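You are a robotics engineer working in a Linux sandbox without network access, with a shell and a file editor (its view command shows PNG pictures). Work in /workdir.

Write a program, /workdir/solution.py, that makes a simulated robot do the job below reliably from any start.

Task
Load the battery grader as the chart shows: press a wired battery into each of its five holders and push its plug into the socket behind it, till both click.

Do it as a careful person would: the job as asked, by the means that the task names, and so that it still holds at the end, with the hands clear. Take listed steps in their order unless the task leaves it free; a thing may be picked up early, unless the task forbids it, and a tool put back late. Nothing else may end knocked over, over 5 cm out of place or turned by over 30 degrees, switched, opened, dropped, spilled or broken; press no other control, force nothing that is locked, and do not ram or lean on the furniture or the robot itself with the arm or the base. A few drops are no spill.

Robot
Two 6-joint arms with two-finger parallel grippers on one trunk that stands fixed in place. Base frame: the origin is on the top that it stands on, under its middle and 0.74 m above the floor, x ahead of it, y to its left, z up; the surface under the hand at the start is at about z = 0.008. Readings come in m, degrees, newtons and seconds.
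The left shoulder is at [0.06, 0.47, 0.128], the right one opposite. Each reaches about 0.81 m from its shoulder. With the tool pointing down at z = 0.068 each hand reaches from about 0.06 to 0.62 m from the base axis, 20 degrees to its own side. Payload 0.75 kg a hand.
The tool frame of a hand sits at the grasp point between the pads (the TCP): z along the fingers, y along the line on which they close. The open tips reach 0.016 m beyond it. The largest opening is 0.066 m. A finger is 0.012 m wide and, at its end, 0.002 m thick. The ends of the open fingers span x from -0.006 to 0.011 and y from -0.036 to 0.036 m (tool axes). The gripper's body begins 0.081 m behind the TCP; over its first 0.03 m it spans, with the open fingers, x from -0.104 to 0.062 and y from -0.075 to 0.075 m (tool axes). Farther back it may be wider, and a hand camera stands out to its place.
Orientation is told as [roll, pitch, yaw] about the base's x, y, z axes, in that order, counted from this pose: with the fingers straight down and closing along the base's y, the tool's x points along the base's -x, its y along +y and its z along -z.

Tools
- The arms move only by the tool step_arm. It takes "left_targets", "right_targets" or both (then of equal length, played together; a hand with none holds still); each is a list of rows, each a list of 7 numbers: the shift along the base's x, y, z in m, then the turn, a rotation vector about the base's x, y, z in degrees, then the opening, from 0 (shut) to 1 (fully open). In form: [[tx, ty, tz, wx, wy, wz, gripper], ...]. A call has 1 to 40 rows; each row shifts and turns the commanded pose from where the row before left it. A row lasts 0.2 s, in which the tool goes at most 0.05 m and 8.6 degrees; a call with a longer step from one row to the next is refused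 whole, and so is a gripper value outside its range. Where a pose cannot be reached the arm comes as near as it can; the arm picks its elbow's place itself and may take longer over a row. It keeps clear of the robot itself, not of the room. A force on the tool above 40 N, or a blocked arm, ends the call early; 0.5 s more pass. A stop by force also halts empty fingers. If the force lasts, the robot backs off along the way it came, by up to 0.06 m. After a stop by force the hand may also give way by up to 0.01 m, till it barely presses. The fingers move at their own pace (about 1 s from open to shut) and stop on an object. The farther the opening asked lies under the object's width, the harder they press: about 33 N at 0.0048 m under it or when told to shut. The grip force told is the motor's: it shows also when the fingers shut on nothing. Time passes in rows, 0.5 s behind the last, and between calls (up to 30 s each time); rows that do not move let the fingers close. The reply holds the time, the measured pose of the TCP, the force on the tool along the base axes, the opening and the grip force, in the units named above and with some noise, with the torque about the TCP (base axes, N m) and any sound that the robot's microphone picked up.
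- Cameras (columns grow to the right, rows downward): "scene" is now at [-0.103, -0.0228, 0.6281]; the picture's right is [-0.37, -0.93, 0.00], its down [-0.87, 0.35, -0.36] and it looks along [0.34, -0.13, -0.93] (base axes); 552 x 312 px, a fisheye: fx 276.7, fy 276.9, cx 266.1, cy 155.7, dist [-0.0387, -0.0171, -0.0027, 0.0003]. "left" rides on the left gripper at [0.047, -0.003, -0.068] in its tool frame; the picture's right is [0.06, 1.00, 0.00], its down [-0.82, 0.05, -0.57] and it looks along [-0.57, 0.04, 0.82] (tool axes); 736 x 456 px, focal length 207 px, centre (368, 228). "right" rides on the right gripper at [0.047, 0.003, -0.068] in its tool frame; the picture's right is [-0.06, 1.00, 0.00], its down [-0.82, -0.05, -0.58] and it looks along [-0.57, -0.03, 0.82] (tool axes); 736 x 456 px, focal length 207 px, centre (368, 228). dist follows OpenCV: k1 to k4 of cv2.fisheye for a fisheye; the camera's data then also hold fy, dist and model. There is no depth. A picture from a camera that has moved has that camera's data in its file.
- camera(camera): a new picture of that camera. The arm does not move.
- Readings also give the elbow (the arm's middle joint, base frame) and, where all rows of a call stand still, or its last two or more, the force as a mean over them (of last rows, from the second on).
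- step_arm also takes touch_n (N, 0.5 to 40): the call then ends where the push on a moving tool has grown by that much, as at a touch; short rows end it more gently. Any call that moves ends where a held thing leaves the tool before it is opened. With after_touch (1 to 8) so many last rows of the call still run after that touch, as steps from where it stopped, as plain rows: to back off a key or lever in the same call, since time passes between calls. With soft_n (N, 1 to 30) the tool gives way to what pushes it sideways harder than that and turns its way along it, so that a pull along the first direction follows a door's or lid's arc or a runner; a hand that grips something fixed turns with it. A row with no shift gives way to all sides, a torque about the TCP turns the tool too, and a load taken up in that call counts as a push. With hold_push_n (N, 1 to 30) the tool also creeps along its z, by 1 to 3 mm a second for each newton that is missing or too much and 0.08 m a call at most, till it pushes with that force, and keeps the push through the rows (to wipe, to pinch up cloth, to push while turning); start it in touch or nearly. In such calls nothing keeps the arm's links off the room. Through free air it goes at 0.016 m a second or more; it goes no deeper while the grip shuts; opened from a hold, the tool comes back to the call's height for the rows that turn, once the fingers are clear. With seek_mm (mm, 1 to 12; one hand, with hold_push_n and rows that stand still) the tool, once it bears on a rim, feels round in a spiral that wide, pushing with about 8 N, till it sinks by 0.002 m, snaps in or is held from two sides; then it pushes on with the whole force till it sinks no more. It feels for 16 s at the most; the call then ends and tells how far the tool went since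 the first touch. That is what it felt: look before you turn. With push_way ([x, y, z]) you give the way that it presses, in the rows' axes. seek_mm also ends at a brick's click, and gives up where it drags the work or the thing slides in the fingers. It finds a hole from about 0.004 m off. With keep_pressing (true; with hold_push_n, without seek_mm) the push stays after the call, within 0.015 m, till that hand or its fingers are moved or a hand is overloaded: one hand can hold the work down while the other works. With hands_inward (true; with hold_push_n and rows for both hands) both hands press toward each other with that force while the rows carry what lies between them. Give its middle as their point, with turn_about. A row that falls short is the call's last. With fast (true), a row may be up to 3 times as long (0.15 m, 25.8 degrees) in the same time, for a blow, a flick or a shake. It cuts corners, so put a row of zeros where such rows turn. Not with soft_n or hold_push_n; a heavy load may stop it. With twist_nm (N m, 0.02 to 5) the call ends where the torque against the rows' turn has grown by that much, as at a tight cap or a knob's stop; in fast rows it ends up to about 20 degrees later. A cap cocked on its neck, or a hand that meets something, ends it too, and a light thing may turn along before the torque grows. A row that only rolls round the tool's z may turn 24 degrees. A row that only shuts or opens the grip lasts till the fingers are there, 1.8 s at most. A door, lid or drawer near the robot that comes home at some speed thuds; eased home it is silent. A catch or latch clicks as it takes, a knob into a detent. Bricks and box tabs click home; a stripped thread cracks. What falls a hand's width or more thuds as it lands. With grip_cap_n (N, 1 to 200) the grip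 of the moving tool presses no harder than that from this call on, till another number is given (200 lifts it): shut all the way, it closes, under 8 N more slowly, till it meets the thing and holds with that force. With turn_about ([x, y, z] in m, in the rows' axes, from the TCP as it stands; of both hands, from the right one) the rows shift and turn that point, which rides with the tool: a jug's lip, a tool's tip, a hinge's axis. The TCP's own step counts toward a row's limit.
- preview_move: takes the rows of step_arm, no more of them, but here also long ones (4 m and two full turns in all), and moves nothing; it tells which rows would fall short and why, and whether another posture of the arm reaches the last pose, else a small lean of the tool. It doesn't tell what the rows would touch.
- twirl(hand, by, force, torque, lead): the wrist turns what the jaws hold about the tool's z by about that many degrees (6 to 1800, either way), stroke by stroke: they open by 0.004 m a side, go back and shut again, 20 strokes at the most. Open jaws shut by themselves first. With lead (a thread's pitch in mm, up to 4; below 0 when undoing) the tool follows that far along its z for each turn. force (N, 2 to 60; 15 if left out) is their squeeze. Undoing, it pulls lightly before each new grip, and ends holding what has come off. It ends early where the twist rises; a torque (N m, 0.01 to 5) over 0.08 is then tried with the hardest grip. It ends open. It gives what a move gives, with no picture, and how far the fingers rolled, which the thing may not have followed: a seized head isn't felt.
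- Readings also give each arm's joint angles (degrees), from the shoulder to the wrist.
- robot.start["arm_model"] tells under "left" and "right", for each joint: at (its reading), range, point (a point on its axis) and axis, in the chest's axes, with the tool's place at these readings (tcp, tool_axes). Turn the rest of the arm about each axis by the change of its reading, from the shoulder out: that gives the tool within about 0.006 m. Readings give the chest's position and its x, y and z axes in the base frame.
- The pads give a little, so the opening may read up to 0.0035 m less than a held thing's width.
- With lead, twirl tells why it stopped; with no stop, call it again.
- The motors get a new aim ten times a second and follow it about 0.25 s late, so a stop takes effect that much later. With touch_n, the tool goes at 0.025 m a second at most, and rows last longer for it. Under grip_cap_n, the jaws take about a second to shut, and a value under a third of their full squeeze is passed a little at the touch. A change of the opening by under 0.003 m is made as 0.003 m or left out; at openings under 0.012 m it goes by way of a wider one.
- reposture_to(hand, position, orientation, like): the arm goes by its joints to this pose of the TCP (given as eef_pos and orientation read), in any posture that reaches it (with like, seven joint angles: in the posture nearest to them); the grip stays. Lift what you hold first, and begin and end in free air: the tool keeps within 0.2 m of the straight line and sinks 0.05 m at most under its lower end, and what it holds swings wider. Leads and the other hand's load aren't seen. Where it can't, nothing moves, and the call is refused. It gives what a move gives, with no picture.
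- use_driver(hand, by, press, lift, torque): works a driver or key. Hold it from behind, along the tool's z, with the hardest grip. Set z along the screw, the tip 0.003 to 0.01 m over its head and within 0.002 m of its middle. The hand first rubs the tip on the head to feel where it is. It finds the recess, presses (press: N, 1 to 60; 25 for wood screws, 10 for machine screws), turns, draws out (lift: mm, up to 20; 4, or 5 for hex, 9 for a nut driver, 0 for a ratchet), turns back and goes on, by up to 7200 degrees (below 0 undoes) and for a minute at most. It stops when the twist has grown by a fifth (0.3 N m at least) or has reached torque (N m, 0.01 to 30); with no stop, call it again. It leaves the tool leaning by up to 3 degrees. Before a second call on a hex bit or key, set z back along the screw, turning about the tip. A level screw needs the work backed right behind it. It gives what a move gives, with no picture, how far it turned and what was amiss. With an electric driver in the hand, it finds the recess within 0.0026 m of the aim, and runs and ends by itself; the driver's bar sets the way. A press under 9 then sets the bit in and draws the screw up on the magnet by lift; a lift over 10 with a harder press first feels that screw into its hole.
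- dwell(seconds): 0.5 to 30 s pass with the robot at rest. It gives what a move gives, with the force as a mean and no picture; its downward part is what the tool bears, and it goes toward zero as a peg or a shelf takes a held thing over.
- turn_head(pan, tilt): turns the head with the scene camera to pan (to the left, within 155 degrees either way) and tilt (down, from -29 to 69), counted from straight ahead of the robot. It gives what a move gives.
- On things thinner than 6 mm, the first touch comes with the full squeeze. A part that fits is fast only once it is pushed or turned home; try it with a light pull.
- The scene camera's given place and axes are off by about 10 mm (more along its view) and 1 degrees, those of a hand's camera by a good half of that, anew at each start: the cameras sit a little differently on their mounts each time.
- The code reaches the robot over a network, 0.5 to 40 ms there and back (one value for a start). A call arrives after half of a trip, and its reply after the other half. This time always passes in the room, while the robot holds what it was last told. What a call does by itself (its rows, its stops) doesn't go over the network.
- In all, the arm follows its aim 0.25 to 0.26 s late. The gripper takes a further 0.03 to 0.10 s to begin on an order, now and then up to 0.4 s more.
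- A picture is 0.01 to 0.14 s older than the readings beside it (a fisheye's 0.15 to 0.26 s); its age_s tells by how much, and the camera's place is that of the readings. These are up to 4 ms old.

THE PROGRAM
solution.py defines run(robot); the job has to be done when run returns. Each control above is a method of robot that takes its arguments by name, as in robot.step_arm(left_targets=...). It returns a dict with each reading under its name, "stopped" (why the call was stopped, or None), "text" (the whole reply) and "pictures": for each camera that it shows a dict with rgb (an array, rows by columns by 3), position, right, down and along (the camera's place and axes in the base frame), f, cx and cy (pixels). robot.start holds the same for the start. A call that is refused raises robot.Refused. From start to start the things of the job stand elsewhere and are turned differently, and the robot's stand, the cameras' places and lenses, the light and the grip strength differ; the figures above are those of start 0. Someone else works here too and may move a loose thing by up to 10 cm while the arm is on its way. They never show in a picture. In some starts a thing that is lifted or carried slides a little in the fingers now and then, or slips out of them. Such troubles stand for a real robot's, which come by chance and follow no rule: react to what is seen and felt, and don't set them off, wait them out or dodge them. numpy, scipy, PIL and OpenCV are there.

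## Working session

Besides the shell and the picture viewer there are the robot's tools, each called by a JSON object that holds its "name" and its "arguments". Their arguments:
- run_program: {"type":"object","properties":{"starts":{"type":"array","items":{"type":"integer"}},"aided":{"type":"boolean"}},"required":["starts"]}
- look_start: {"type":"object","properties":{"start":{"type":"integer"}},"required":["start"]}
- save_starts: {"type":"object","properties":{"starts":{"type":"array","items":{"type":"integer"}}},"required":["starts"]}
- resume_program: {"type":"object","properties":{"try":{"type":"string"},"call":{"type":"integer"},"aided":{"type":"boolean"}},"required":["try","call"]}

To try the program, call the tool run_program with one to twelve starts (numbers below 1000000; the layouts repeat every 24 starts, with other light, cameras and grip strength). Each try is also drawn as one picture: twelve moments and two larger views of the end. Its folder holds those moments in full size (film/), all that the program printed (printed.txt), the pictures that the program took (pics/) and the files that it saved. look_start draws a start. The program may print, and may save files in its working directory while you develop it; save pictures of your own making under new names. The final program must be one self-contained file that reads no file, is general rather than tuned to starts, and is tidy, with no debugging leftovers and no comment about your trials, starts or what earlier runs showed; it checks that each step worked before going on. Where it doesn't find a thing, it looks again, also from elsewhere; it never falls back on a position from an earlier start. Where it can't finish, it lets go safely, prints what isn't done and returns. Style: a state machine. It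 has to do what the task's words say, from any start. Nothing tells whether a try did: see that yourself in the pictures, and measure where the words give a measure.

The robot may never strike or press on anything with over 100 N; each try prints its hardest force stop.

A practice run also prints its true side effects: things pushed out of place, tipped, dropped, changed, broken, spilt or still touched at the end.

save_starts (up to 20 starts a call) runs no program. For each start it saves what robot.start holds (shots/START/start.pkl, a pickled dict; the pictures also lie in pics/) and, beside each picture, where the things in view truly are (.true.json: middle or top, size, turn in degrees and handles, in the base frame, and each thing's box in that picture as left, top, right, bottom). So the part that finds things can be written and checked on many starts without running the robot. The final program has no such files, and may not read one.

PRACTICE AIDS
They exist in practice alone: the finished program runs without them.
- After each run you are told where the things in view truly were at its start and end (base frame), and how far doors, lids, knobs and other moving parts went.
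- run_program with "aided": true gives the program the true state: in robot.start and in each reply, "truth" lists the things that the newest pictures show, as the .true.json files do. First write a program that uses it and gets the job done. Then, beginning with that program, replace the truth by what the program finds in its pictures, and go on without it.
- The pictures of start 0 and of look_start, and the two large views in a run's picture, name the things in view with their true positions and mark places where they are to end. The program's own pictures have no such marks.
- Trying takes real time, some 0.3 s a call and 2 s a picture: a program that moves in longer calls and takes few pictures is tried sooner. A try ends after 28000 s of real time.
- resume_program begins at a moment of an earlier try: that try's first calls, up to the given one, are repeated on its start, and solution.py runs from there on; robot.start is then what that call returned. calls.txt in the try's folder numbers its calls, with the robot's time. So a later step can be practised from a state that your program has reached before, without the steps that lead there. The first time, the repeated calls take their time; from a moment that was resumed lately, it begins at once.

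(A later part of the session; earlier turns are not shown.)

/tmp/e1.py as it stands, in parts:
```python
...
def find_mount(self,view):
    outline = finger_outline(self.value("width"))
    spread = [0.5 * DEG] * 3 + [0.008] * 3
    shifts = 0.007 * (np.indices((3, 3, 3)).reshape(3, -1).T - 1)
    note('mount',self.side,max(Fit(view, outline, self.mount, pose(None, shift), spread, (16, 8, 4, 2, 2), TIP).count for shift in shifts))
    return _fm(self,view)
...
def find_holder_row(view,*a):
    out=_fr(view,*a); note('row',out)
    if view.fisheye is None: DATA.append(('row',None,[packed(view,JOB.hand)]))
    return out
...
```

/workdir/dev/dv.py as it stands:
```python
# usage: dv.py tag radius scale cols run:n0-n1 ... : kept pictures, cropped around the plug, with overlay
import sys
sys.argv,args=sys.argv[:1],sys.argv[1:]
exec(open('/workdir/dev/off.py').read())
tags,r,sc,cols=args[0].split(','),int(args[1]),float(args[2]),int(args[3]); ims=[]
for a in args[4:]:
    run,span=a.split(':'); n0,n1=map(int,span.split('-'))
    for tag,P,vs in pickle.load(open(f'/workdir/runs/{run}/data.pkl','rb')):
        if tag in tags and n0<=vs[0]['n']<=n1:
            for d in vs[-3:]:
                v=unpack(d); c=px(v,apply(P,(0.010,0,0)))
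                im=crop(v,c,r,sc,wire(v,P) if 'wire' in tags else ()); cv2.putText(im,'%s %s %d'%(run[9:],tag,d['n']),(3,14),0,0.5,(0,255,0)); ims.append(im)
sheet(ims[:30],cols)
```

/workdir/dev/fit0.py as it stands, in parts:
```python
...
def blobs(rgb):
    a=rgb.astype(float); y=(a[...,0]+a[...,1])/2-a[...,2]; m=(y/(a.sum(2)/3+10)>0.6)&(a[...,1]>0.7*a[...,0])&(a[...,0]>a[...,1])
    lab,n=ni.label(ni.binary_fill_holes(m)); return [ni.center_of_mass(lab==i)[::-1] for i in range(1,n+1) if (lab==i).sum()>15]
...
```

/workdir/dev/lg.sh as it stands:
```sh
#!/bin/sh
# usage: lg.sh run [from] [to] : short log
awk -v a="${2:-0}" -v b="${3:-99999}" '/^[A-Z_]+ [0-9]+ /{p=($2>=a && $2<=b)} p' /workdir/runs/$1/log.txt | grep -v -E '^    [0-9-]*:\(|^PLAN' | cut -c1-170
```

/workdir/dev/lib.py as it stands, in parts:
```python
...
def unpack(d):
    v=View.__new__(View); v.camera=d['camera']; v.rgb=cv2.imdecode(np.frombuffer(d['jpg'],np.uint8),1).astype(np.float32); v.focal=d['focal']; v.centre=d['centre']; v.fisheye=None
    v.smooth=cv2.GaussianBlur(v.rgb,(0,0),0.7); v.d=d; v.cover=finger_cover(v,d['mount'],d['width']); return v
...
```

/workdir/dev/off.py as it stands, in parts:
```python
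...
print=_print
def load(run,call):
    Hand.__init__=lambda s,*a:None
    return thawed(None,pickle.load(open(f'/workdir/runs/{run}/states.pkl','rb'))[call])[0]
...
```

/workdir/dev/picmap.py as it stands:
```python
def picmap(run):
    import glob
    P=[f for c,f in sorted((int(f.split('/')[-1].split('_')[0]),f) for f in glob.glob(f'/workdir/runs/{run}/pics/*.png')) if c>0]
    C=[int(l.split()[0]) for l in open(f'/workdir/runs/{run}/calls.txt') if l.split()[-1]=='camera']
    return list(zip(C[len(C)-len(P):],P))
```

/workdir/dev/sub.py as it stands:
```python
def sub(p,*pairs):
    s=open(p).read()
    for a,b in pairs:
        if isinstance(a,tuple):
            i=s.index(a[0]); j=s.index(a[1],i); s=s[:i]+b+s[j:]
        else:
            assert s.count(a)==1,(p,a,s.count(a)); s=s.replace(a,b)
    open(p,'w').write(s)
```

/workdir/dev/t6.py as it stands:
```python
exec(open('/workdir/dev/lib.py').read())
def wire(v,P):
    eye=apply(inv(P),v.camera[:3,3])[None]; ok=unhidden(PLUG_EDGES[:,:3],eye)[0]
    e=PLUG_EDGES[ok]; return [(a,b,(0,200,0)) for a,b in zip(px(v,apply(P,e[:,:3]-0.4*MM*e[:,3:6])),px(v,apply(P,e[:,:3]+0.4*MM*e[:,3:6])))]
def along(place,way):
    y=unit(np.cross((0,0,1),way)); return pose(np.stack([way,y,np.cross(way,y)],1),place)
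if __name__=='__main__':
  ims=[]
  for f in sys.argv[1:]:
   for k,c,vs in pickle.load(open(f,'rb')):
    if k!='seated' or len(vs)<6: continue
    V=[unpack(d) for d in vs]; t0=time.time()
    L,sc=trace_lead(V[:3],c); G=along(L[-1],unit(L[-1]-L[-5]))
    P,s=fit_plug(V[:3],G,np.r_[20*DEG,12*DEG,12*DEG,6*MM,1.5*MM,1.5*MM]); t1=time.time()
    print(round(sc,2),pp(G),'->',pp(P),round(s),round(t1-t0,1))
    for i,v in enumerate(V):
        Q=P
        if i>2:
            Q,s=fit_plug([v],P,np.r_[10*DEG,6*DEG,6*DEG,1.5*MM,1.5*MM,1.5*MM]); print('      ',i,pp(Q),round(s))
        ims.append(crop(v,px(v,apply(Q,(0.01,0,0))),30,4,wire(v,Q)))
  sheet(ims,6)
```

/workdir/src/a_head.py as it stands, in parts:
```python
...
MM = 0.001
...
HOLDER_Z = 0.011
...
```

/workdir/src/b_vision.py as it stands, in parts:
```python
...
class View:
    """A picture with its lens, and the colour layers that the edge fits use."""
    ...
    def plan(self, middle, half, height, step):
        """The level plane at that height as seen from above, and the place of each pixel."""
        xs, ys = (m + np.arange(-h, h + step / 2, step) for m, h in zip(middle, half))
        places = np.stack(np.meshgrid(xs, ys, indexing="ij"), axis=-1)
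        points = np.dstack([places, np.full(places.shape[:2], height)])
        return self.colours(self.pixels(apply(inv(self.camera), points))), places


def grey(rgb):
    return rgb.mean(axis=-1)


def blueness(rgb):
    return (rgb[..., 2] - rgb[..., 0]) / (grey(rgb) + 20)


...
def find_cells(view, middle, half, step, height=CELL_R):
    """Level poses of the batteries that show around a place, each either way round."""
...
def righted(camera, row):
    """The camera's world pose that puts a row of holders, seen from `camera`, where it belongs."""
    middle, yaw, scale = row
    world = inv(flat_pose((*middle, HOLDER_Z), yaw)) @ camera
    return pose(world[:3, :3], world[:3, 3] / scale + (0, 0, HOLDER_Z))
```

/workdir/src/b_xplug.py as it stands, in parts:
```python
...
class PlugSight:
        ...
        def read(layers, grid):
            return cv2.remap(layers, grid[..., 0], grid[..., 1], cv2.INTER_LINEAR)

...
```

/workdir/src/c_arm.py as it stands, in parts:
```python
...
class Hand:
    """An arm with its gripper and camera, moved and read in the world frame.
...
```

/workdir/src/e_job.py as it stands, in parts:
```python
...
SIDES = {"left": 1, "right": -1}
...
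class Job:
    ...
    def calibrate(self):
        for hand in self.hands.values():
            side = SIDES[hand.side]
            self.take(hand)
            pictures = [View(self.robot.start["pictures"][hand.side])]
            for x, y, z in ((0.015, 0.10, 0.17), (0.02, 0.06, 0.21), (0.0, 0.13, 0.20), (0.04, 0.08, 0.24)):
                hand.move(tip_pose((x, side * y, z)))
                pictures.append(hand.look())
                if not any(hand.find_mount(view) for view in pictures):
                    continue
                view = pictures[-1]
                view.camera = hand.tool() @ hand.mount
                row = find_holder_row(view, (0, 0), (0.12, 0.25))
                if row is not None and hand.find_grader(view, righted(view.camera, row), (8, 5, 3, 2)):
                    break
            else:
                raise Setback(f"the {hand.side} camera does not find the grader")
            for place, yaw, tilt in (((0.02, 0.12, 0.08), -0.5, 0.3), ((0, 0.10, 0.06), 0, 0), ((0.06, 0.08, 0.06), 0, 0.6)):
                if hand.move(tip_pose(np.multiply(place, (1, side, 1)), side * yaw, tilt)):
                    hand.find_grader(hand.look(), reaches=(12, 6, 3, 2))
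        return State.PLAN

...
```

```bash
cd /workdir; grep -n "def unpack" -A6 dev/lib.py; cat > /tmp/t.py <<'EOF'
exec(open('/workdir/dev/off.py').read())
D=pickle.load(open('/workdir/runs/068_start59/data.pkl','rb')); ims=[]
for tag,_,vs in D:
    v=unpack(vs[0])
    rgb, places = v.plan((0,0),(0.12,0.25), HOLDER_Z, 1.5 * MM)
    level = grey(rgb)
    dark = (level > 0) & (level < 0.55 * ndimage.maximum_filter(ndimage.uniform_filter(level, 5), 25))
    print(vs[0]['side'],[(tuple((b[0]/MM).round().astype(int).tolist()),round(b[2]/MM),round(b[3]/MM)) for b in blobs(dark & (blueness(rgb) < 0.35), places) if b[2]>0.03])
    ims.append(np.hstack([rgb,np.dstack([dark*255]*3)])[::-1,::-1])
ims.append(ims[0]*0)
cv2.imwrite('/tmp/m.png',np.hstack([np.vstack(ims[:4]),np.vstack(ims[4:])])[...,::-1])
EOF
python3 /tmp/t.py
```

```text
21:def unpack(d):
22-    v=View.__new__(View); v.camera=d['camera']; v.rgb=cv2.imdecode(np.frombuffer(d['jpg'],np.uint8),1).astype(np.float32); v.focal=d['focal']; v.centre=d['centre']; v.fisheye=None
23-    v.smooth=cv2.GaussianBlur(v.rgb,(0,0),0.7); v.d=d; v.cover=finger_cover(v,d['mount'],d['width']); return v
24-def px(v,P): return v.pixels(apply(inv(v.camera),P))
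25-def pp(P): return '%s %s'%((P[:3,3]/MM).round(1),Rotation.from_matrix(P[:3,:3]).as_euler('ZYX',degrees=True).round(1))
left [((-40, -60), 76, 32), ((-38, 6), 78, 30), ((-38, -127), 70, 35), ((-36, 72), 76, 28), ((-34, 138), 78, 29), ((16, -204), 63, 7), ((101, -47), 165, 32), ((96, 215), 57, 38), ((106, 182), 32, 3), ((113, -216), 37, 9)]
left [((-40, -60), 76, 32), ((-38, 6), 77, 30), ((-36, 72), 77, 28), ((-38, -127), 70, 35), ((-34, 138), 77, 29), ((16, -204), 61, 7), ((101, -47), 164, 32), ((96, 215), 58, 38), ((110, -218), 36, 3)]
left [((-44, -128), 78, 35), ((-42, -61), 77, 33), ((-40, 5), 77, 30), ((-37, 71), 77, 29), ((-36, 137), 76, 28), ((14, -205), 58, 7), ((95, 243), 43, 14), ((105, -55), 265, 31), ((104, 178), 31, 4)]
right [((-46, -117), 77, 28), ((-46, -50), 77, 29), ((-44, 18), 74, 32), ((-42, 88), 71, 35), ((-39, 160), 67, 37), ((19, -199), 51, 4), ((107, -18), 249, 32), ((101, -225), 45, 32)]
right [((-49, -50), 77, 28), ((-47, -116), 78, 29), ((-47, 17), 74, 29), ((-45, 86), 69, 31), ((-43, 156), 64, 34), ((17, -194), 44, 5), ((102, 32), 439, 12), ((116, -199), 36, 9)]
right [((-49, 93), 81, 35), ((-49, 166), 81, 39), ((-49, -47), 79, 30), ((-48, 23), 79, 32), ((-48, -114), 77, 28), ((108, -5), 317, 22)]
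right [((-44, -116), 71, 28), ((-43, -49), 65, 28), ((-42, 19), 61, 29), ((-40, 87), 55, 31), ((-39, 159), 50, 34), ((25, -199), 39, 4), ((96, 34), 429, 12)][ WARN:0@0.302] global loadsave.cpp:1063 imwrite_ Unsupported depth image for selected encoder is fallbacked to CV_8U.
```

View /tmp/m.png

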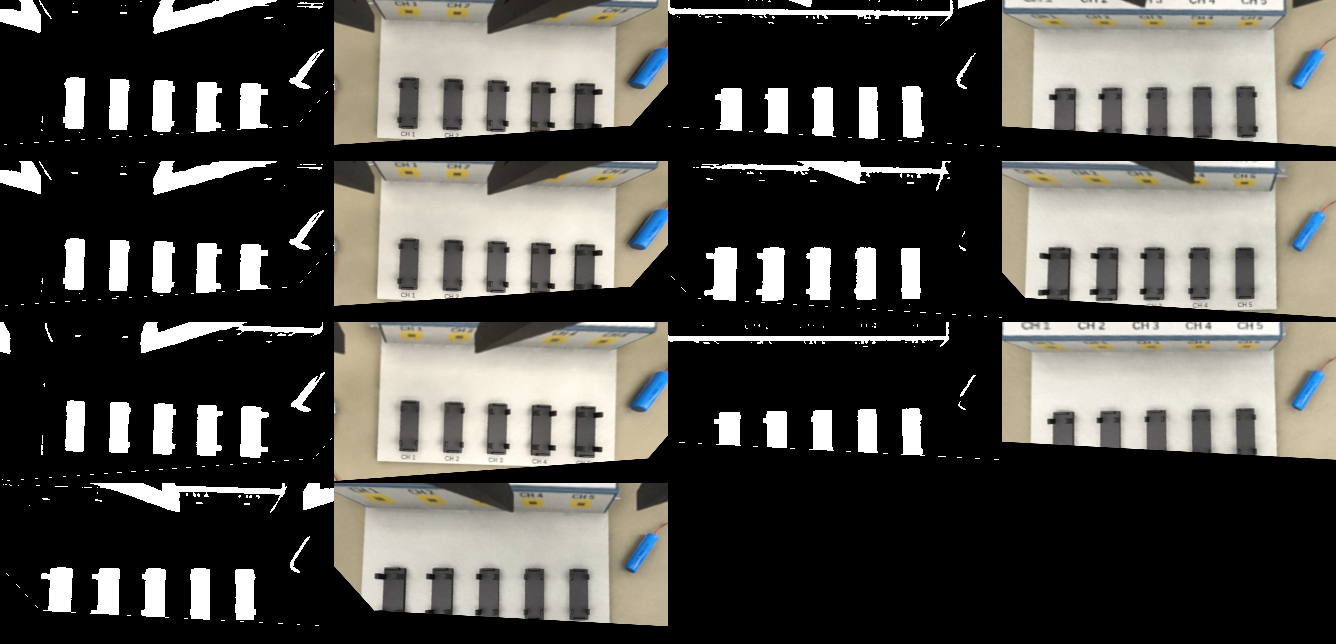

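```bash
cd /workdir; cat > /tmp/ed.py <<'EOF'
exec(open('/workdir/dev/sub.py').read())
sub('/workdir/src/e_job.py',
('((0.015, 0.10, 0.17), (0.02, 0.06, 0.21), (0.0, 0.13, 0.20), (0.04, 0.08, 0.24))','((0.0, 0.10, 0.18), (-0.04, 0.06, 0.21), (0.035, 0.13, 0.20), (-0.08, 0.08, 0.24))'))
EOF
python3 /tmp/ed.py; dev/lg.sh 066_start52 195 440 | grep -v -E "SURVEY|INSPECT" | cut -c1-150; grep -E '^    [0-9-]*:\(' runs/066_start52/log.txt | sed -n 3,6p | cut -c1-420
```

```text
CHOOSE 217 left 1
    chose [-116.9 -385.7    7.9] [17.6  0.8 -0. ] [ 0.17   0.001 -0.007] -> 4 []
PICK_CELL 217 right 4
   [227] ["right hand out of reach, approached as far as the arm can: row 2 (row 2: the arm would meet the robot's body; short by 0.005 m and 0.0 degr
PICK_CELL: the fingers do not get around it
    right tip [-113.3 -383.8   10.9] rot [  1.7 -10.3  17.9] F [ 0.9 -0.1  0.9] w 0.028 g 0.1 n 227
   [228] ["right hand out of reach, approached as far as the arm can: row 1 (row 1: the arm would meet the robot's body; short by 0.007 m and 1.0 degr
    cell [-116.3 -385.9    6.8] [17.6  0.8 -0. ] [ 0.59 -0.85]
    lead 5 0.48 0 [ 0.171  0.    -0.006]
CHOOSE 249 right 4
    chose [-102.1  391.4    5.4] [-30.9   1.3  -0. ] [ 0.169  0.    -0.003] -> 0 []
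PICK_CELL 251 left 0
CARRY_CELL 262 left 0
PRESS_CELL 265 left 0
    held cell [-2.5 -0.   0.9] [-0.1 -2.5  0. ] [49, 54, 51]
    held cell [-0.  -0.   0.1] [0.1 0.1 0. ] [53, 54, 47]
   [280] ['heard: snap']
CHOOSE 288 left 0
    chose [-116.3 -385.9    6.8] [17.6  0.8 -0. ] [ 0.171  0.    -0.006] -> 4 []
PICK_CELL 288 right 4
   preview right hand would fall short: row 6 (row 6: the arm would meet the robot's body; short by 0.01 m and 0.0 degrees; another posture of the arm
   preview right hand would fall short: row 7 (row 7: the arm would meet the robot's body; short by 0.025 m and 0.0 degrees; another posture of the ar
CARRY_CELL 299 right 4
PRESS_CELL 302 right 4
    held cell [-2.4 -0.   0.9] [-0.5 -2.3  0. ] [45, 46, 45]
    held cell [ 2.6  0.  -0.9] [0.1 2.8 0. ] [45, 45, 46]
    held cell [2.6 0.5 1.4] [0.1 6.1 0. ] [37, 31, 33]
    held cell [-1.7 -0.4  3.5] [1.1 5.1 0. ] [44, 37, 35]
   [348] ['stopped in row 2 (right hand): the force on the tool passed its limit at 40 N (the readings are from after the stop); the commanded pose is
PRESS_CELL: the battery did not click into its holder
    right tip [   2.8 -128.7   48.6] rot [  0.7 -16.5  -0.8] F [-0.2  0.3 -2.4] w 0.0172 g 27.0 n 350
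    cell [  -2.8 -129.9   29.1] [2.9 1.2 0. ] [ 0.65 -1.07]
    lead 5 0.44 0 [ 0.164 -0.004  0.036]
CHOOSE 373 right 4
    chose [  -2.8 -129.9   29.1] [2.9 1.2 0. ] [ 0.164 -0.004  0.036] -> 4 []
PICK_CELL 373 right 4
CARRY_CELL 382 right 4
PRESS_CELL 385 right 4
    held cell [-3.2  0.1 -0.7] [-0.7 -6.   0. ] [48, 54, 48]
    held cell [-0.  -0.1  0.1] [0.3 0.1 0. ] [50, 49, 43]
   [400] ['heard: snap']
CHECK_CELL 404 right 4
    seat [ 0.8 -0.   0.3] [0.  0.6 0. ] [51, 57] 0.6
FIND_PLUG 412 left 0
    lead 3 0.66 2 [ 0.154 -0.009  0.054]
    plug 3 [150.8 122.7  77.3] [ -4.8 -25.    0.4] 93
    belongs True 146
PICK_PLUG 422 left 0
    pregrasp [151.8 122.9  76.5] [ -5.4 -23.9  -2. ] 66
    pregrasp [152.1 122.7  76.3] [ -5.4 -24.7  -1.7] 54
    width 0.0109 [ 0. 30.  0.] [ 9.9 -0.3 -4.6]
CARRY_PLUG 435 left 0
    held plug [ 0.6 -0.  -0.1] [ 0.2 -2.3 -0.5] [12  0  0 10 15] at [-29.2   0.9   9.9] [ 0.6 -3.6 -0.2]
TOUCH_PANEL 439 left 0
    held plug [ 0.2  0.  -0.2] [-0.2  1.6  0.2] [24  0  0 10 18] at [-4.3 -1.5  3.7] [-0.8  2.3  0. ]
    touch [-2.8 -0.1  1.6] 6.7
    0:(-0.1 0.0 9.8|1) 0:(0.0 -0.1 9.1|2) 3:(0.2 0.0 7.6|5) 7:(0.0 0.2 5.9|9) 11:(-0.5 0.2 1.5|12) 22:(-0.7 0.4 0.3|29)
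    0:(-0.1 -0.7 10.4|0) 0:(-0.1 0.2 9.4|2) 3:(-0.1 0.5 8.3|7) 7:(-0.0 0.4 5.9|9) 11:(-0.6 0.6 1.6|13) 22:(-0.5 0.8 1.4|28)
    0:(-0.0 0.5 10.9|1) 0:(-0.2 0.3 9.6|1) 3:(-0.7 0.5 7.8|4) 7:(-1.3 0.6 4.8|8) 11:(-0.7 0.5 3.2|15) 15:(-0.6 0.5 0.6|18) 20:(-0.6 0.5 0.5|22) 16:(-0.5 0.1 0.6|20) 21:(-0.5 0.1 0.5|22) 16:(-0.7 0.9 0.4|21) 21:(-3.8 0.8 -3.2|26) 25:(-3.7 0.5 -3.2|24) 31:(-3.8 0.6 -3.2|26)
    0:(0.2 0.5 10.8|2) 0:(-0.2 0.0 9.3|1) 3:(-1.0 0.2 7.0|5) 7:(-1.0 0.3 5.4|14) 11:(-1.1 0.1 2.8|15) 15:(-1.1 0.2 2.7|22) 20:(-1.2 0.2 2.6|30) 16:(-1.2 -0.3 2.7|25) 21:(-1.2 -0.2 2.7|25) 16:(-1.3 0.5 2.6|25) 21:(-1.3 0.7 2.5|31) 25:(-1.3 0.3 2.5|32)
```

{"name": "save_starts", "arguments": {"starts": [900,901,902,903,904,905,906,907,908,909,910,911,912,913,914,915,916,917,918,919]}}

```text
shots/900: start.pkl, pics/000_scene.true.json, pics/000_right.true.json, pics/000_left.true.json
shots/901: start.pkl, pics/000_scene.true.json, pics/000_right.true.json, pics/000_left.true.json
shots/902: start.pkl, pics/000_scene.true.json, pics/000_right.true.json, pics/000_left.true.json
shots/903: start.pkl, pics/000_scene.true.json, pics/000_right.true.json, pics/000_left.true.json
shots/904: start.pkl, pics/000_scene.true.json, pics/000_right.true.json, pics/000_left.true.json
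shots/905: start.pkl, pics/000_scene.true.json, pics/000_right.true.json, pics/000_left.true.json
shots/906: start.pkl, pics/000_scene.true.json, pics/000_right.true.json, pics/000_left.true.json
shots/907: start.pkl, pics/000_scene.true.json, pics/000_right.true.json, pics/000_left.true.json
shots/908: start.pkl, pics/000_scene.true.json, pics/000_right.true.json, pics/000_left.true.json
shots/909: start.pkl, pics/000_scene.true.json, pics/000_right.true.json, pics/000_left.true.json
shots/910: start.pkl, pics/000_scene.true.json, pics/000_right.true.json, pics/000_left.true.json
shots/911: start.pkl, pics/000_scene.true.json, pics/000_right.true.json, pics/000_left.true.json
shots/912: start.pkl, pics/000_scene.true.json, pics/000_right.true.json, pics/000_left.true.json
shots/913: start.pkl, pics/000_scene.true.json, pics/000_right.true.json, pics/000_left.true.json
shots/914: start.pkl, pics/000_scene.true.json, pics/000_right.true.json, pics/000_left.true.json
shots/915: start.pkl, pics/000_scene.true.json, pics/000_right.true.json, pics/000_left.true.json
shots/916: start.pkl, pics/000_scene.true.json, pics/000_right.true.json, pics/000_left.true.json
shots/917: start.pkl, pics/000_scene.true.json, pics/000_right.true.json, pics/000_left.true.json
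shots/918: start.pkl, pics/000_scene.true.json, pics/000_right.true.json, pics/000_left.true.json
shots/919: start.pkl, pics/000_scene.true.json, pics/000_right.true.json, pics/000_left.true.json
```

{"name": "save_starts", "arguments": {"starts": [920,921,922,923,924,925,926,927,928,929,930,931,932,933,934,935,936,937,938,939]}}

```text
shots/920: start.pkl, pics/000_scene.true.json, pics/000_right.true.json, pics/000_left.true.json
shots/921: start.pkl, pics/000_scene.true.json, pics/000_right.true.json, pics/000_left.true.json
shots/922: start.pkl, pics/000_scene.true.json, pics/000_right.true.json, pics/000_left.true.json
shots/923: start.pkl, pics/000_scene.true.json, pics/000_right.true.json, pics/000_left.true.json
shots/924: start.pkl, pics/000_scene.true.json, pics/000_right.true.json, pics/000_left.true.json
shots/925: start.pkl, pics/000_scene.true.json, pics/000_right.true.json, pics/000_left.true.json
shots/926: start.pkl, pics/000_scene.true.json, pics/000_right.true.json, pics/000_left.true.json
shots/927: start.pkl, pics/000_scene.true.json, pics/000_right.true.json, pics/000_left.true.json
shots/928: start.pkl, pics/000_scene.true.json, pics/000_right.true.json, pics/000_left.true.json
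shots/929: start.pkl, pics/000_scene.true.json, pics/000_right.true.json, pics/000_left.true.json
shots/930: start.pkl, pics/000_scene.true.json, pics/000_right.true.json, pics/000_left.true.json
shots/931: start.pkl, pics/000_scene.true.json, pics/000_right.true.json, pics/000_left.true.json
shots/932: start.pkl, pics/000_scene.true.json, pics/000_right.true.json, pics/000_left.true.json
shots/933: start.pkl, pics/000_scene.true.json, pics/000_right.true.json, pics/000_left.true.json
shots/934: start.pkl, pics/000_scene.true.json, pics/000_right.true.json, pics/000_left.true.json
shots/935: start.pkl, pics/000_scene.true.json, pics/000_right.true.json, pics/000_left.true.json
shots/936: start.pkl, pics/000_scene.true.json, pics/000_right.true.json, pics/000_left.true.json
shots/937: start.pkl, pics/000_scene.true.json, pics/000_right.true.json, pics/000_left.true.json
shots/938: start.pkl, pics/000_scene.true.json, pics/000_right.true.json, pics/000_left.true.json
shots/939: start.pkl, pics/000_scene.true.json, pics/000_right.true.json, pics/000_left.true.json
```

```bash
cd /workdir; cat > /tmp/t.py <<'EOF'
exec(open('/workdir/dev/off.py').read())
class R: pass
out=[]
for s in list(range(900,940)):
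    r=R(); r.start=pickle.load(open(f'/workdir/shots/{s}/start.pkl','rb')); line=f'{s}'
    v=View(r.start['pictures']['scene']); v.camera=v.told; row=find_holder_row(v,(0.28,0),(0.3,0.4))
    line+=' row=%s'%(None if row is None else '%.3f,%.3f'%tuple(row[0]))
    if row is not None:
        v.camera=righted(v.told,row); line+=' cells %d'%len(find_cells(v,(-0.08,0),(0.33,0.66),2*MM))
    for side in SIDES:
        h=Hand(r,side); v=View(r.start['pictures'][side]); ok=h.find_mount(v); line+=' %s:%d g%d'%(side[0],ok,np.percentile(grey(v.rgb),75))
    out.append(line)
for a,b in zip(out[::2],out[1::2]): print(a,'|',b)
EOF
python3 /tmp/t.py; dev/lg.sh 066_start61 380 1400 | grep -v -E "seat|CHECK_CELL|FIND_PLUG|lead [369]|belongs True|^PICK_PLUG [0-9]|CARRY|^TOUCH_PANEL [0-9]|SURVEY|INSPECT" | cut -c1-130
```

```text
900 row=0.318,-0.039 cells 5 l:1 g146 r:1 g160 | 901 row=0.273,-0.088 cells 8 l:1 g153 r:1 g139
902 row=0.279,-0.063 cells 5 l:1 g144 r:1 g133 | 903 row=0.288,-0.079 cells 6 l:1 g178 r:1 g185
904 row=0.319,-0.091 cells 5 l:1 g157 r:1 g157 | 905 row=0.347,-0.025 cells 5 l:1 g114 r:1 g138
906 row=0.281,-0.067 cells 8 l:1 g182 r:1 g153 | 907 row=0.293,-0.082 cells 5 l:1 g144 r:1 g144
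908 row=0.289,-0.083 cells 5 l:1 g161 r:1 g137 | 909 row=0.124,-0.038 cells 5 l:1 g154 r:1 g183
910 row=0.332,-0.045 cells 5 l:1 g131 r:1 g146 | 911 row=0.318,-0.065 cells 8 l:1 g143 r:1 g147
912 row=0.328,-0.070 cells 5 l:1 g134 r:1 g157 | 913 row=0.326,-0.023 cells 5 l:1 g155 r:1 g173
914 row=0.333,-0.028 cells 5 l:1 g130 r:1 g145 | 915 row=0.310,-0.030 cells 5 l:1 g123 r:1 g105
916 row=0.307,-0.017 cells 5 l:1 g142 r:1 g148 | 917 row=0.332,-0.077 cells 5 l:1 g146 r:1 g155
918 row=0.349,0.068 cells 7 l:1 g164 r:1 g163 | 919 row=0.187,-0.074 cells 5 l:1 g163 r:1 g150
920 row=0.282,-0.021 cells 8 l:1 g203 r:1 g152 | 921 row=0.297,-0.092 cells 5 l:1 g134 r:1 g165
922 row=0.318,-0.016 cells 5 l:1 g156 r:1 g139 | 923 row=0.290,-0.076 cells 5 l:1 g155 r:1 g190
924 row=0.326,-0.046 cells 5 l:1 g127 r:1 g138 | 925 row=0.279,-0.097 cells 5 l:1 g176 r:1 g151
926 row=0.273,-0.056 cells 5 l:1 g135 r:1 g149 | 927 row=0.274,-0.084 cells 7 l:1 g190 r:1 g197
928 row=0.341,-0.076 cells 6 l:1 g145 r:1 g169 | 929 row=0.337,-0.033 cells 4 l:1 g169 r:1 g169
930 row=0.263,-0.078 cells 5 l:1 g130 r:1 g130 | 931 row=0.264,-0.099 cells 5 l:1 g175 r:1 g158
932 row=0.282,-0.081 cells 5 l:1 g145 r:1 g130 | 933 row=0.142,-0.032 cells 5 l:1 g155 r:1 g180
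934 row=0.345,-0.028 cells 5 l:1 g171 r:1 g154 | 935 row=0.337,-0.083 cells 5 l:1 g200 r:1 g177
936 row=0.341,-0.088 cells 5 l:1 g144 r:1 g134 | 937 row=0.337,-0.014 cells 5 l:1 g153 r:1 g153
938 row=0.316,-0.028 cells 5 l:1 g134 r:1 g165 | 939 row=0.337,-0.025 cells 8 l:1 g165 r:1 g160
    plug 3 [97.9 29.7 27. ] [-81.   42.7  22.9] 68
    pregrasp [98.4 29.  26.9] [-82.6  43.8  20.7] 20
    pregrasp [100.5  32.8  26.2] [-87.1  33.5  10.4] 15
    width 0.0109 [ 0. 30.  0.] [ 9.4  3.7 -2.2]
    held plug [ 0.1 -0.5  0.2] [ 0.3 16.5 -0.1] [ 4  0  0  4 14] at [-28.8   1.8  19.1] [ 1.  16.2  1.2]
    held plug [-0.   0.  -0.1] [ 0.   2.2 -0.1] [12  0  0  5 15] at [-4.   0.9  3.6] [0.4 2.6 0. ]
    touch [-3.1  0.2  0.6] 5.6
PUSH_PLUG 438 right 0
   [472] ['stopped in row 2 (right hand): the arm was blocked; the commanded pose is now the measured one']
    held plug [-0.1 -0.1 -1. ] [ 0.1  1.5 -0.1] [ 3  0  0  3 14] at [-19.9   2.    3.9] [-0.6  1.6  0.3]
    held plug [ 0.1  0.1 -0. ] [-0.1  3.6  0.2] [12  0  0  4 15] at [-6.5  0.2  2.3] [0.5 3.4 0.6]
    touch [-0.6  0.   0.1] 3.3
    held plug [-2.2  0.5 -5.6] [ -0.2 -14.3  -0. ] [15  0  0  9 15] at [-9.8  1.8 -1.2] [  0.  -14.    0.3]
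    touch [ 4.1 -0.2 -0.4] 6.5
PUSH_PLUG 515 right 0
   [542] ['stopped in row 2 (right hand): the arm was blocked (hand on something outside); the commanded pose is now the measured 
    held plug [-0.4 -0.7  0.2] [0.4 2.  0. ] [14  0  0  5 14] at [-2.7 -1.7  0.5] [0.2 0.9 0.7]
   [546] ['stopped in row 4 (right hand): the held thing left the tool; the commanded pose is now the measured one']
TOUCH_PANEL: the plug does not get to the panel
    right tip [ 93.4 132.9  45.9] rot [  0.1 -41.6  -0.2] F [ 0.5 -0.  -0.3] w 0.0 g 20.7 n 546
    clings [0.2271 0.8004]
    clings [0.     0.7957]
    clings [0.     0.1275]
    plug 3 [ 98.3 133.6  36.2] [-3.6  1.6  0.7] 68
CHECK_PLUG 573 left 0
    gap 4.0 72 [np.float64(4.0), np.float64(4.5)]
MEND 579 left 0
   [596] ['stopped in row 2 (left hand): the arm was blocked; the commanded pose is now the measured one']
    plug 3 [141.2 129.8  65.2] [ -3.2  -4.6 -88. ] 66
ROLL_CELL 617 right 1
MEND 642 right 1
    plug 3 [138.8 125.3  67.7] [  9.4   5.4 -71.4] 77
ROLL_CELL 679 right 1
    plug 3 [138.7 111.1  71.5] [ 42.2  17.6 -27.8] 102
ROLL_CELL 717 right 1
    plug 3 [149.5  80.3  67.3] [45.4 14.9 -0.1] 81
    pregrasp [149.2  80.6  67.1] [46.9 13.  -0.1] 37
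    pregrasp [149.3  80.4  67.3] [47.5 12.6 -3. ] 26
    width 0.0109 [ 0. 38.  0.] [ 7.8  3.7 -2.6]
    held plug [ 2.8 -0.   1. ] [0.  3.3 0.4] [14  0  0  9 18] at [-29.5  -3.    8.6] [-0.6  3.7  0.5]
    held plug [ 0.7 -0.1 -0.2] [ 0.2 -0.2 -0.4] [16  0  0 10 18] at [-5.1  1.9  3.5] [ 1.  -0.5 -0.3]
    touch [-1.9  0.1  0.4] 6.5
PUSH_PLUG 792 right 1
   [809] ['heard: snap']
    plug 3 [ 150.2 -127.9   77.9] [  1.6 -23.6  -2.9] 60
    pregrasp [ 149.4 -127.6   76.9] [  1.8 -26.1  -0.3] 55
    pregrasp [ 149.5 -127.8   76.8] [  1.1 -26.1   1.5] 47
    width 0.0109 [ 0. 30.  0.] [ 7.7  0.7 -3.4]
    held plug [ 0.8 -0.  -0.5] [ 0.2 -2.7 -0.2] [17  0  0 10 16] at [-25.7  -2.9   8.4] [-0.1 -4.6 -0.3]
    held plug [ 0.4 -0.1 -0.2] [ 0.1 -0.3 -0.1] [18  0  0 10 16] at [-7.   1.9  3.8] [0.4 0.  0. ]
    touch [-0.  0.  0.] 6.2
PUSH_PLUG 864 right 4
   [883] ['heard: snap']
    plug 3 [150.8 -76.   78.1] [ -4.7 -24.2  -1.9] 56
    pregrasp [151.2 -75.7  76.8] [ -6.9 -25.9   0.1] 47
    pregrasp [150.4 -75.9  76.9] [ -7.6 -26.3  -2. ] 45
    width 0.0109 [ 0. 30.  0.] [ 8.9 -0.8 -5.2]
    held plug [-0.1 -0.2 -0.1] [ 0.2 -0.3 -0.2] [20  0  0 10  2] at [-28.   -0.7   5.9] [ 0.1 -1.4 -0.2]
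    held plug [-0. -0.  0.] [ 0.1 -0.1 -0.1] [20  0  0 10 16] at [-6.5  1.1  5. ] [0.5 0.1 0.1]
    touch [-0.5  0.   0.2] 7.6
PUSH_PLUG 934 right 3
   [950] ['heard: snap']
    plug 3 [121.4  -2.4  60.6] [-33.6 -34.7  -1. ] 26
    plug 6 [119.1   0.   62.5] [-38.4 -36.9   2.2] 64
    pregrasp [120.3  -0.4  60.2] [-39.6 -38.5   4.1] 21
    pregrasp [120.7  -0.9  59.5] [-39.5 -29.5   5.9] 21
    width 0.0109 [ 0. 30.  0.] [8.  1.3 1.1]
    held plug [ 4.3 -0.1 -0. ] [ 0.1  5.8 -0. ] [12  0  0  6  0] at [-26.3  -0.8   7.7] [-0.2  6.7  0.1]
    held plug [ 0.6 -0.1 -0.3] [ 0.1 -0.2 -0. ] [12  0  0  8  0] at [-1.6 -0.6  4.8] [ 0.6  0.3 -0.9]
    touch [-4.4  0.2  1.5] 11.3
    held plug [ 0.5 -0.4  0.4] [ 0.2  0.4 -0. ] [9 0 0 5 0] at [-7.4  1.   4.6] [1.  0.9 0.2]
    touch [ 1.2 -0.  -0.5] 8.4
    held plug [ 0.8  0.3 -0.1] [-0.1  0.1 -0. ] [9 0 0 3 0] at [-7.   1.4  4.4] [ 0.3  0.6 -0.2]
    touch [ 1.1 -0.1 -0.6] 8.6
    held plug [ 0.7 -0.3  0. ] [  0.1 -22.7  -0. ] [22  0  0  5  2] at [-6.8  0.2  5. ] [  0.2 -22.4   0.3]
    touch [ 0.9 -0.  -0.6] 9.2
TOUCH_PANEL: the plug does not click into its socket
    right tip [106.2   1.6  37.7] rot [  0.5 -18.2   0.1] F [-0.4  1.4  0.1] w 0.0109 g 26.2 n 1066
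    plug 3 [128.   -1.1  63. ] [  6.5 -40.2  -6.9] 131
    pregrasp [127.3  -1.1  64.1] [ 10.2 -37.3 -12.7] 41
    pregrasp [127.4  -0.9  64.3] [  5.3 -39.4 -12.9] 40
    width 0.0109 [ 0. 30.  0.] [11.  -0.7 -5.4]
    held plug [ 0.6 -0.  -0.1] [ 0.2  4.  -0.4] [17  0  0 10  2] at [-31.4   0.2   7.6] [0.1 4.4 0.3]
    held plug [ 0.1 -0.1 -0.1] [ 0.2 -0.5 -0.4] [20  0  0 10 18] at [-6.7  0.7  4.1] [ 0.7 -0.6 -0.8]
    touch [-0.3  0.   0.1] 6.8
PUSH_PLUG 1120 right 2
   [1138] ['heard: snap']
CHECK_PLUG 1150 left 0
    gap 3.5 72 [np.float64(3.5), np.float64(3.5)]
MEND 1156 left 0
   [1172] ['stopped in row 2 (left hand): the arm was blocked; the commanded pose is now the measured one']
CHECK_PLUG 1182 left 0
    gap 3.5 81 [np.float64(3.5), np.float64(6.0)]
MEND 1188 left 0
   [1205] ['stopped in row 2 (left hand): the arm was blocked; the commanded pose is now the measured one']
CHECK_PLUG 1215 left 0
    gap 2.5 78 [np.float64(2.5), np.float64(2.5)]
CHECK_PLUG 1230 right 1
    gap 2.5 56 [np.float64(2.5), np.float64(1.5)]
CHECK_PLUG 1243 right 2
    gap 0.5 71 [np.float64(0.5), np.float64(1.5)]
CHECK_PLUG 1256 right 3
    gap 1.0 94 [np.float64(1.0), np.float64(1.0)]
CHECK_PLUG 1270 right 4
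    gap 0.5 83 [np.float64(0.5), np.float64(1.0)]
FINISH 1277 right 4
```

```bash
cd /workdir; awk '/^[A-Z_]+ [0-9]+ /{p=($2>=405 && $2<=600 || $2>=1150 && $2<1215)} p' runs/066_start61/log.txt | grep -E '^    [0-9-]*:\(|^PUSH|^MEND' | cut -c1-330; python3 dev/dv.py held,home,wire 40 4 5 066_start61:405-600 066_start61:1150-1225
```

```text
    0:(-6.7 1.6 -0.2|2) 0:(-5.5 1.3 -0.2|1) 0:(-4.4 0.9 -0.1|-0) 0:(-3.4 0.5 -0.4|1) 1:(-1.4 -0.3 -0.7|4) 2:(-1.3 0.0 -0.9|3) 3:(-1.3 0.8 -1.3|6)
PUSH_PLUG 438 right 0
    0:(-7.3 1.2 1.5|0) 0:(-7.2 0.9 0.3|0) 1:(-6.8 1.1 -0.1|3) 3:(-6.9 1.1 -0.1|5) 6:(-6.2 0.3 -0.2|7) 10:(-6.0 0.1 -0.2|10) 13:(-5.9 0.1 -0.3|15) 16:(-5.8 0.0 -0.5|15) 19:(-5.9 0.0 -0.5|19)
    0:(-7.2 -0.0 0.2|-1) 0:(-6.2 -1.0 -1.7|2) 0:(-5.4 -1.2 -1.5|2) 0:(-4.9 -1.5 -1.9|1) 1:(-4.3 -0.8 -2.2|3) 2:(-4.4 -0.2 -2.3|5) 3:(-4.5 0.3 -2.2|4)
    0:(-6.6 -0.3 -0.0|3) 0:(-5.5 0.7 -0.3|3) 0:(-5.5 1.0 -0.4|2) 0:(-5.5 1.0 -0.4|1) 1:(-5.5 1.2 -0.5|4) 2:(-5.4 1.2 -0.5|6) 3:(-5.5 1.2 -0.6|6)
PUSH_PLUG 515 right 0
    0:(-7.4 0.9 0.0|3) 0:(-7.3 1.0 0.0|1) 1:(-6.8 1.3 0.1|2) 3:(-6.6 1.2 0.1|3) 6:(-5.7 1.1 -0.1|7) 10:(-5.6 1.0 -0.2|13) 13:(-4.8 0.6 -0.0|15) 16:(-4.9 0.5 -0.1|19) 19:(-4.9 0.5 -0.1|20)
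MEND 579 left 0
    0:(-5.0 -0.0 0.0|2) 3:(-5.0 0.0 0.0|4) 7:(-5.0 0.1 0.0|7) 11:(-5.0 0.1 0.0|11) 15:(-4.9 0.1 0.1|14) 19:(-4.7 0.2 0.1|17) 23:(-4.1 0.5 0.3|23)
MEND 1156 left 0
    0:(-5.0 -0.0 0.1|1) 3:(-5.1 -0.0 0.1|5) 7:(-5.1 0.0 0.2|10) 11:(-5.0 0.1 0.2|13) 15:(-5.0 0.1 0.2|17) 19:(-5.0 0.2 0.4|16) 23:(-4.9 0.2 0.5|26)
MEND 1188 left 0
    0:(-5.0 0.0 0.0|2) 3:(-5.0 0.0 0.0|7) 7:(-5.0 0.0 0.0|7) 11:(-5.0 0.0 0.0|12) 15:(-4.9 0.0 0.1|17) 19:(-4.9 -0.1 0.1|20) 23:(-3.4 -0.3 0.1|23)
```

View /tmp/m.png

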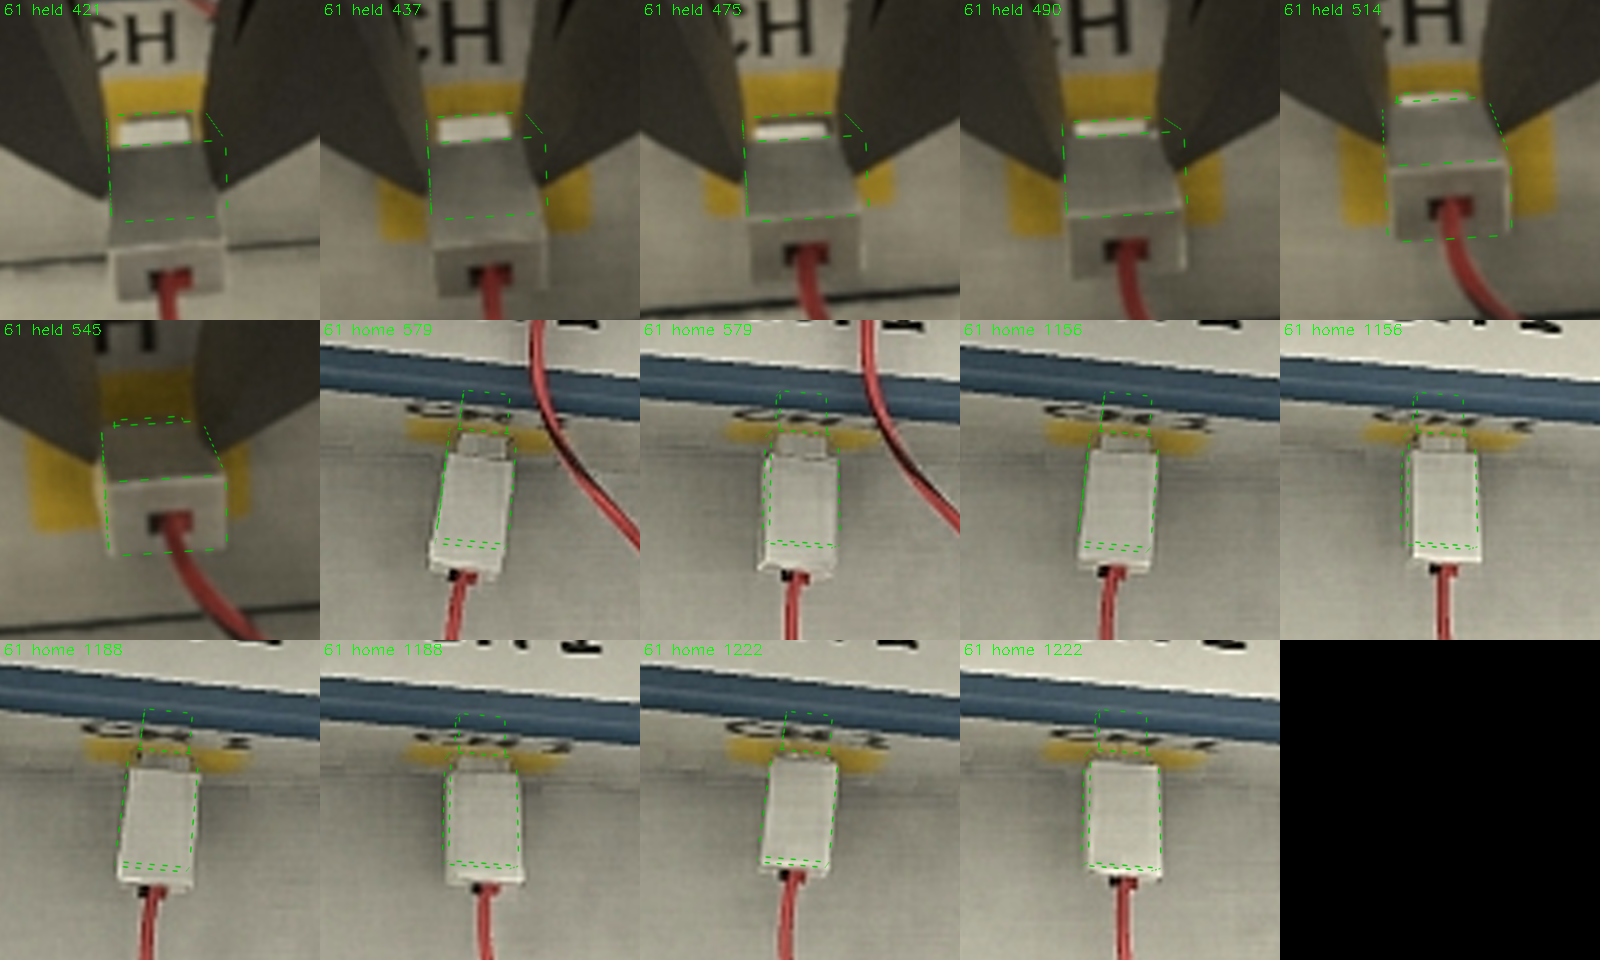

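```bash
cd /workdir; ls; ls src dev runs | head -150; wc -l src/*.py
```

```text
__pycache__
bak
dev
dump.py
pics
runs
shots
solution.py
src
start0
dev:
base.py
chk21.pkl
drv.py
dshow.py
dv.py
e1.py
e10.py
e11.py
e12.py
e2.py
e3.py
e4.py
e5.py
e6.py
e7.py
e8.py
e9.py
emb.py
ends.py
exp_belongs.py
exp_calib.py
fit0.py
fit1.py
fit2.py
fit3.py
geo.py
lg.sh
lib.py
mk.sh
mkheld.py
mkplug.py
mont.py
mv.py
odd.py
off.py
p1.py
p2.py
pc.py
picmap.py
res.py
sc.sh
sim_settle.py
sub.py
t1.py
t10.py
t11.py
t12.py
t13.py
t2.py
t3.py
t4.py
t5.py
t6.py
t7.py
t8.py
t9.py
v1.py
v2.py
v3.py
v4.py
v5.py
v6.py
x_common.py
x_dev.py

runs:
002_start1
004_start0
005_start7
006_start0
007_start0
008_start3
009_start21
010_start1
011_start1
012_start1
013_start1
014_start1
015_start1
016_start1
017_start3
018_start3
019_start3
020_start3
021_start3
022_start0
022_start3
023_start3
024_start3
025_start0
026_start0
027_start0
028_start0
029_start0
030_start1
030_start2
030_start5
030_start9
031_start5
032_start5
033_start5
034_start0
034_start8
035_start1
035_start12
035_start13
035_start14
035_start16
035_start2
035_start21
035_start22
035_start3
035_start6
035_start7
035_start9
036_start1
036_start12
036_start2
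036_start7
037_start12
038_start12
039_start12
040_start12
041_start12
042_start12
042_start13
042_start14
042_start2
042_start21
043_start14
044_start14
045_start14
046_start12
046_start13
046_start21
046_start22
047_start21
048_start21
049_start21
050_start11
050_start13
050_start17
050_start21
050_start22
050_start3
050_start4
050_start6
051_start3
052_start13
   188 src/a_head.py
   287 src/b_vision.py
   108 src/b_wlead.py
   161 src/b_xplug.py
   425 src/c_arm.py
   801 src/e_job.py
  1970 total
```

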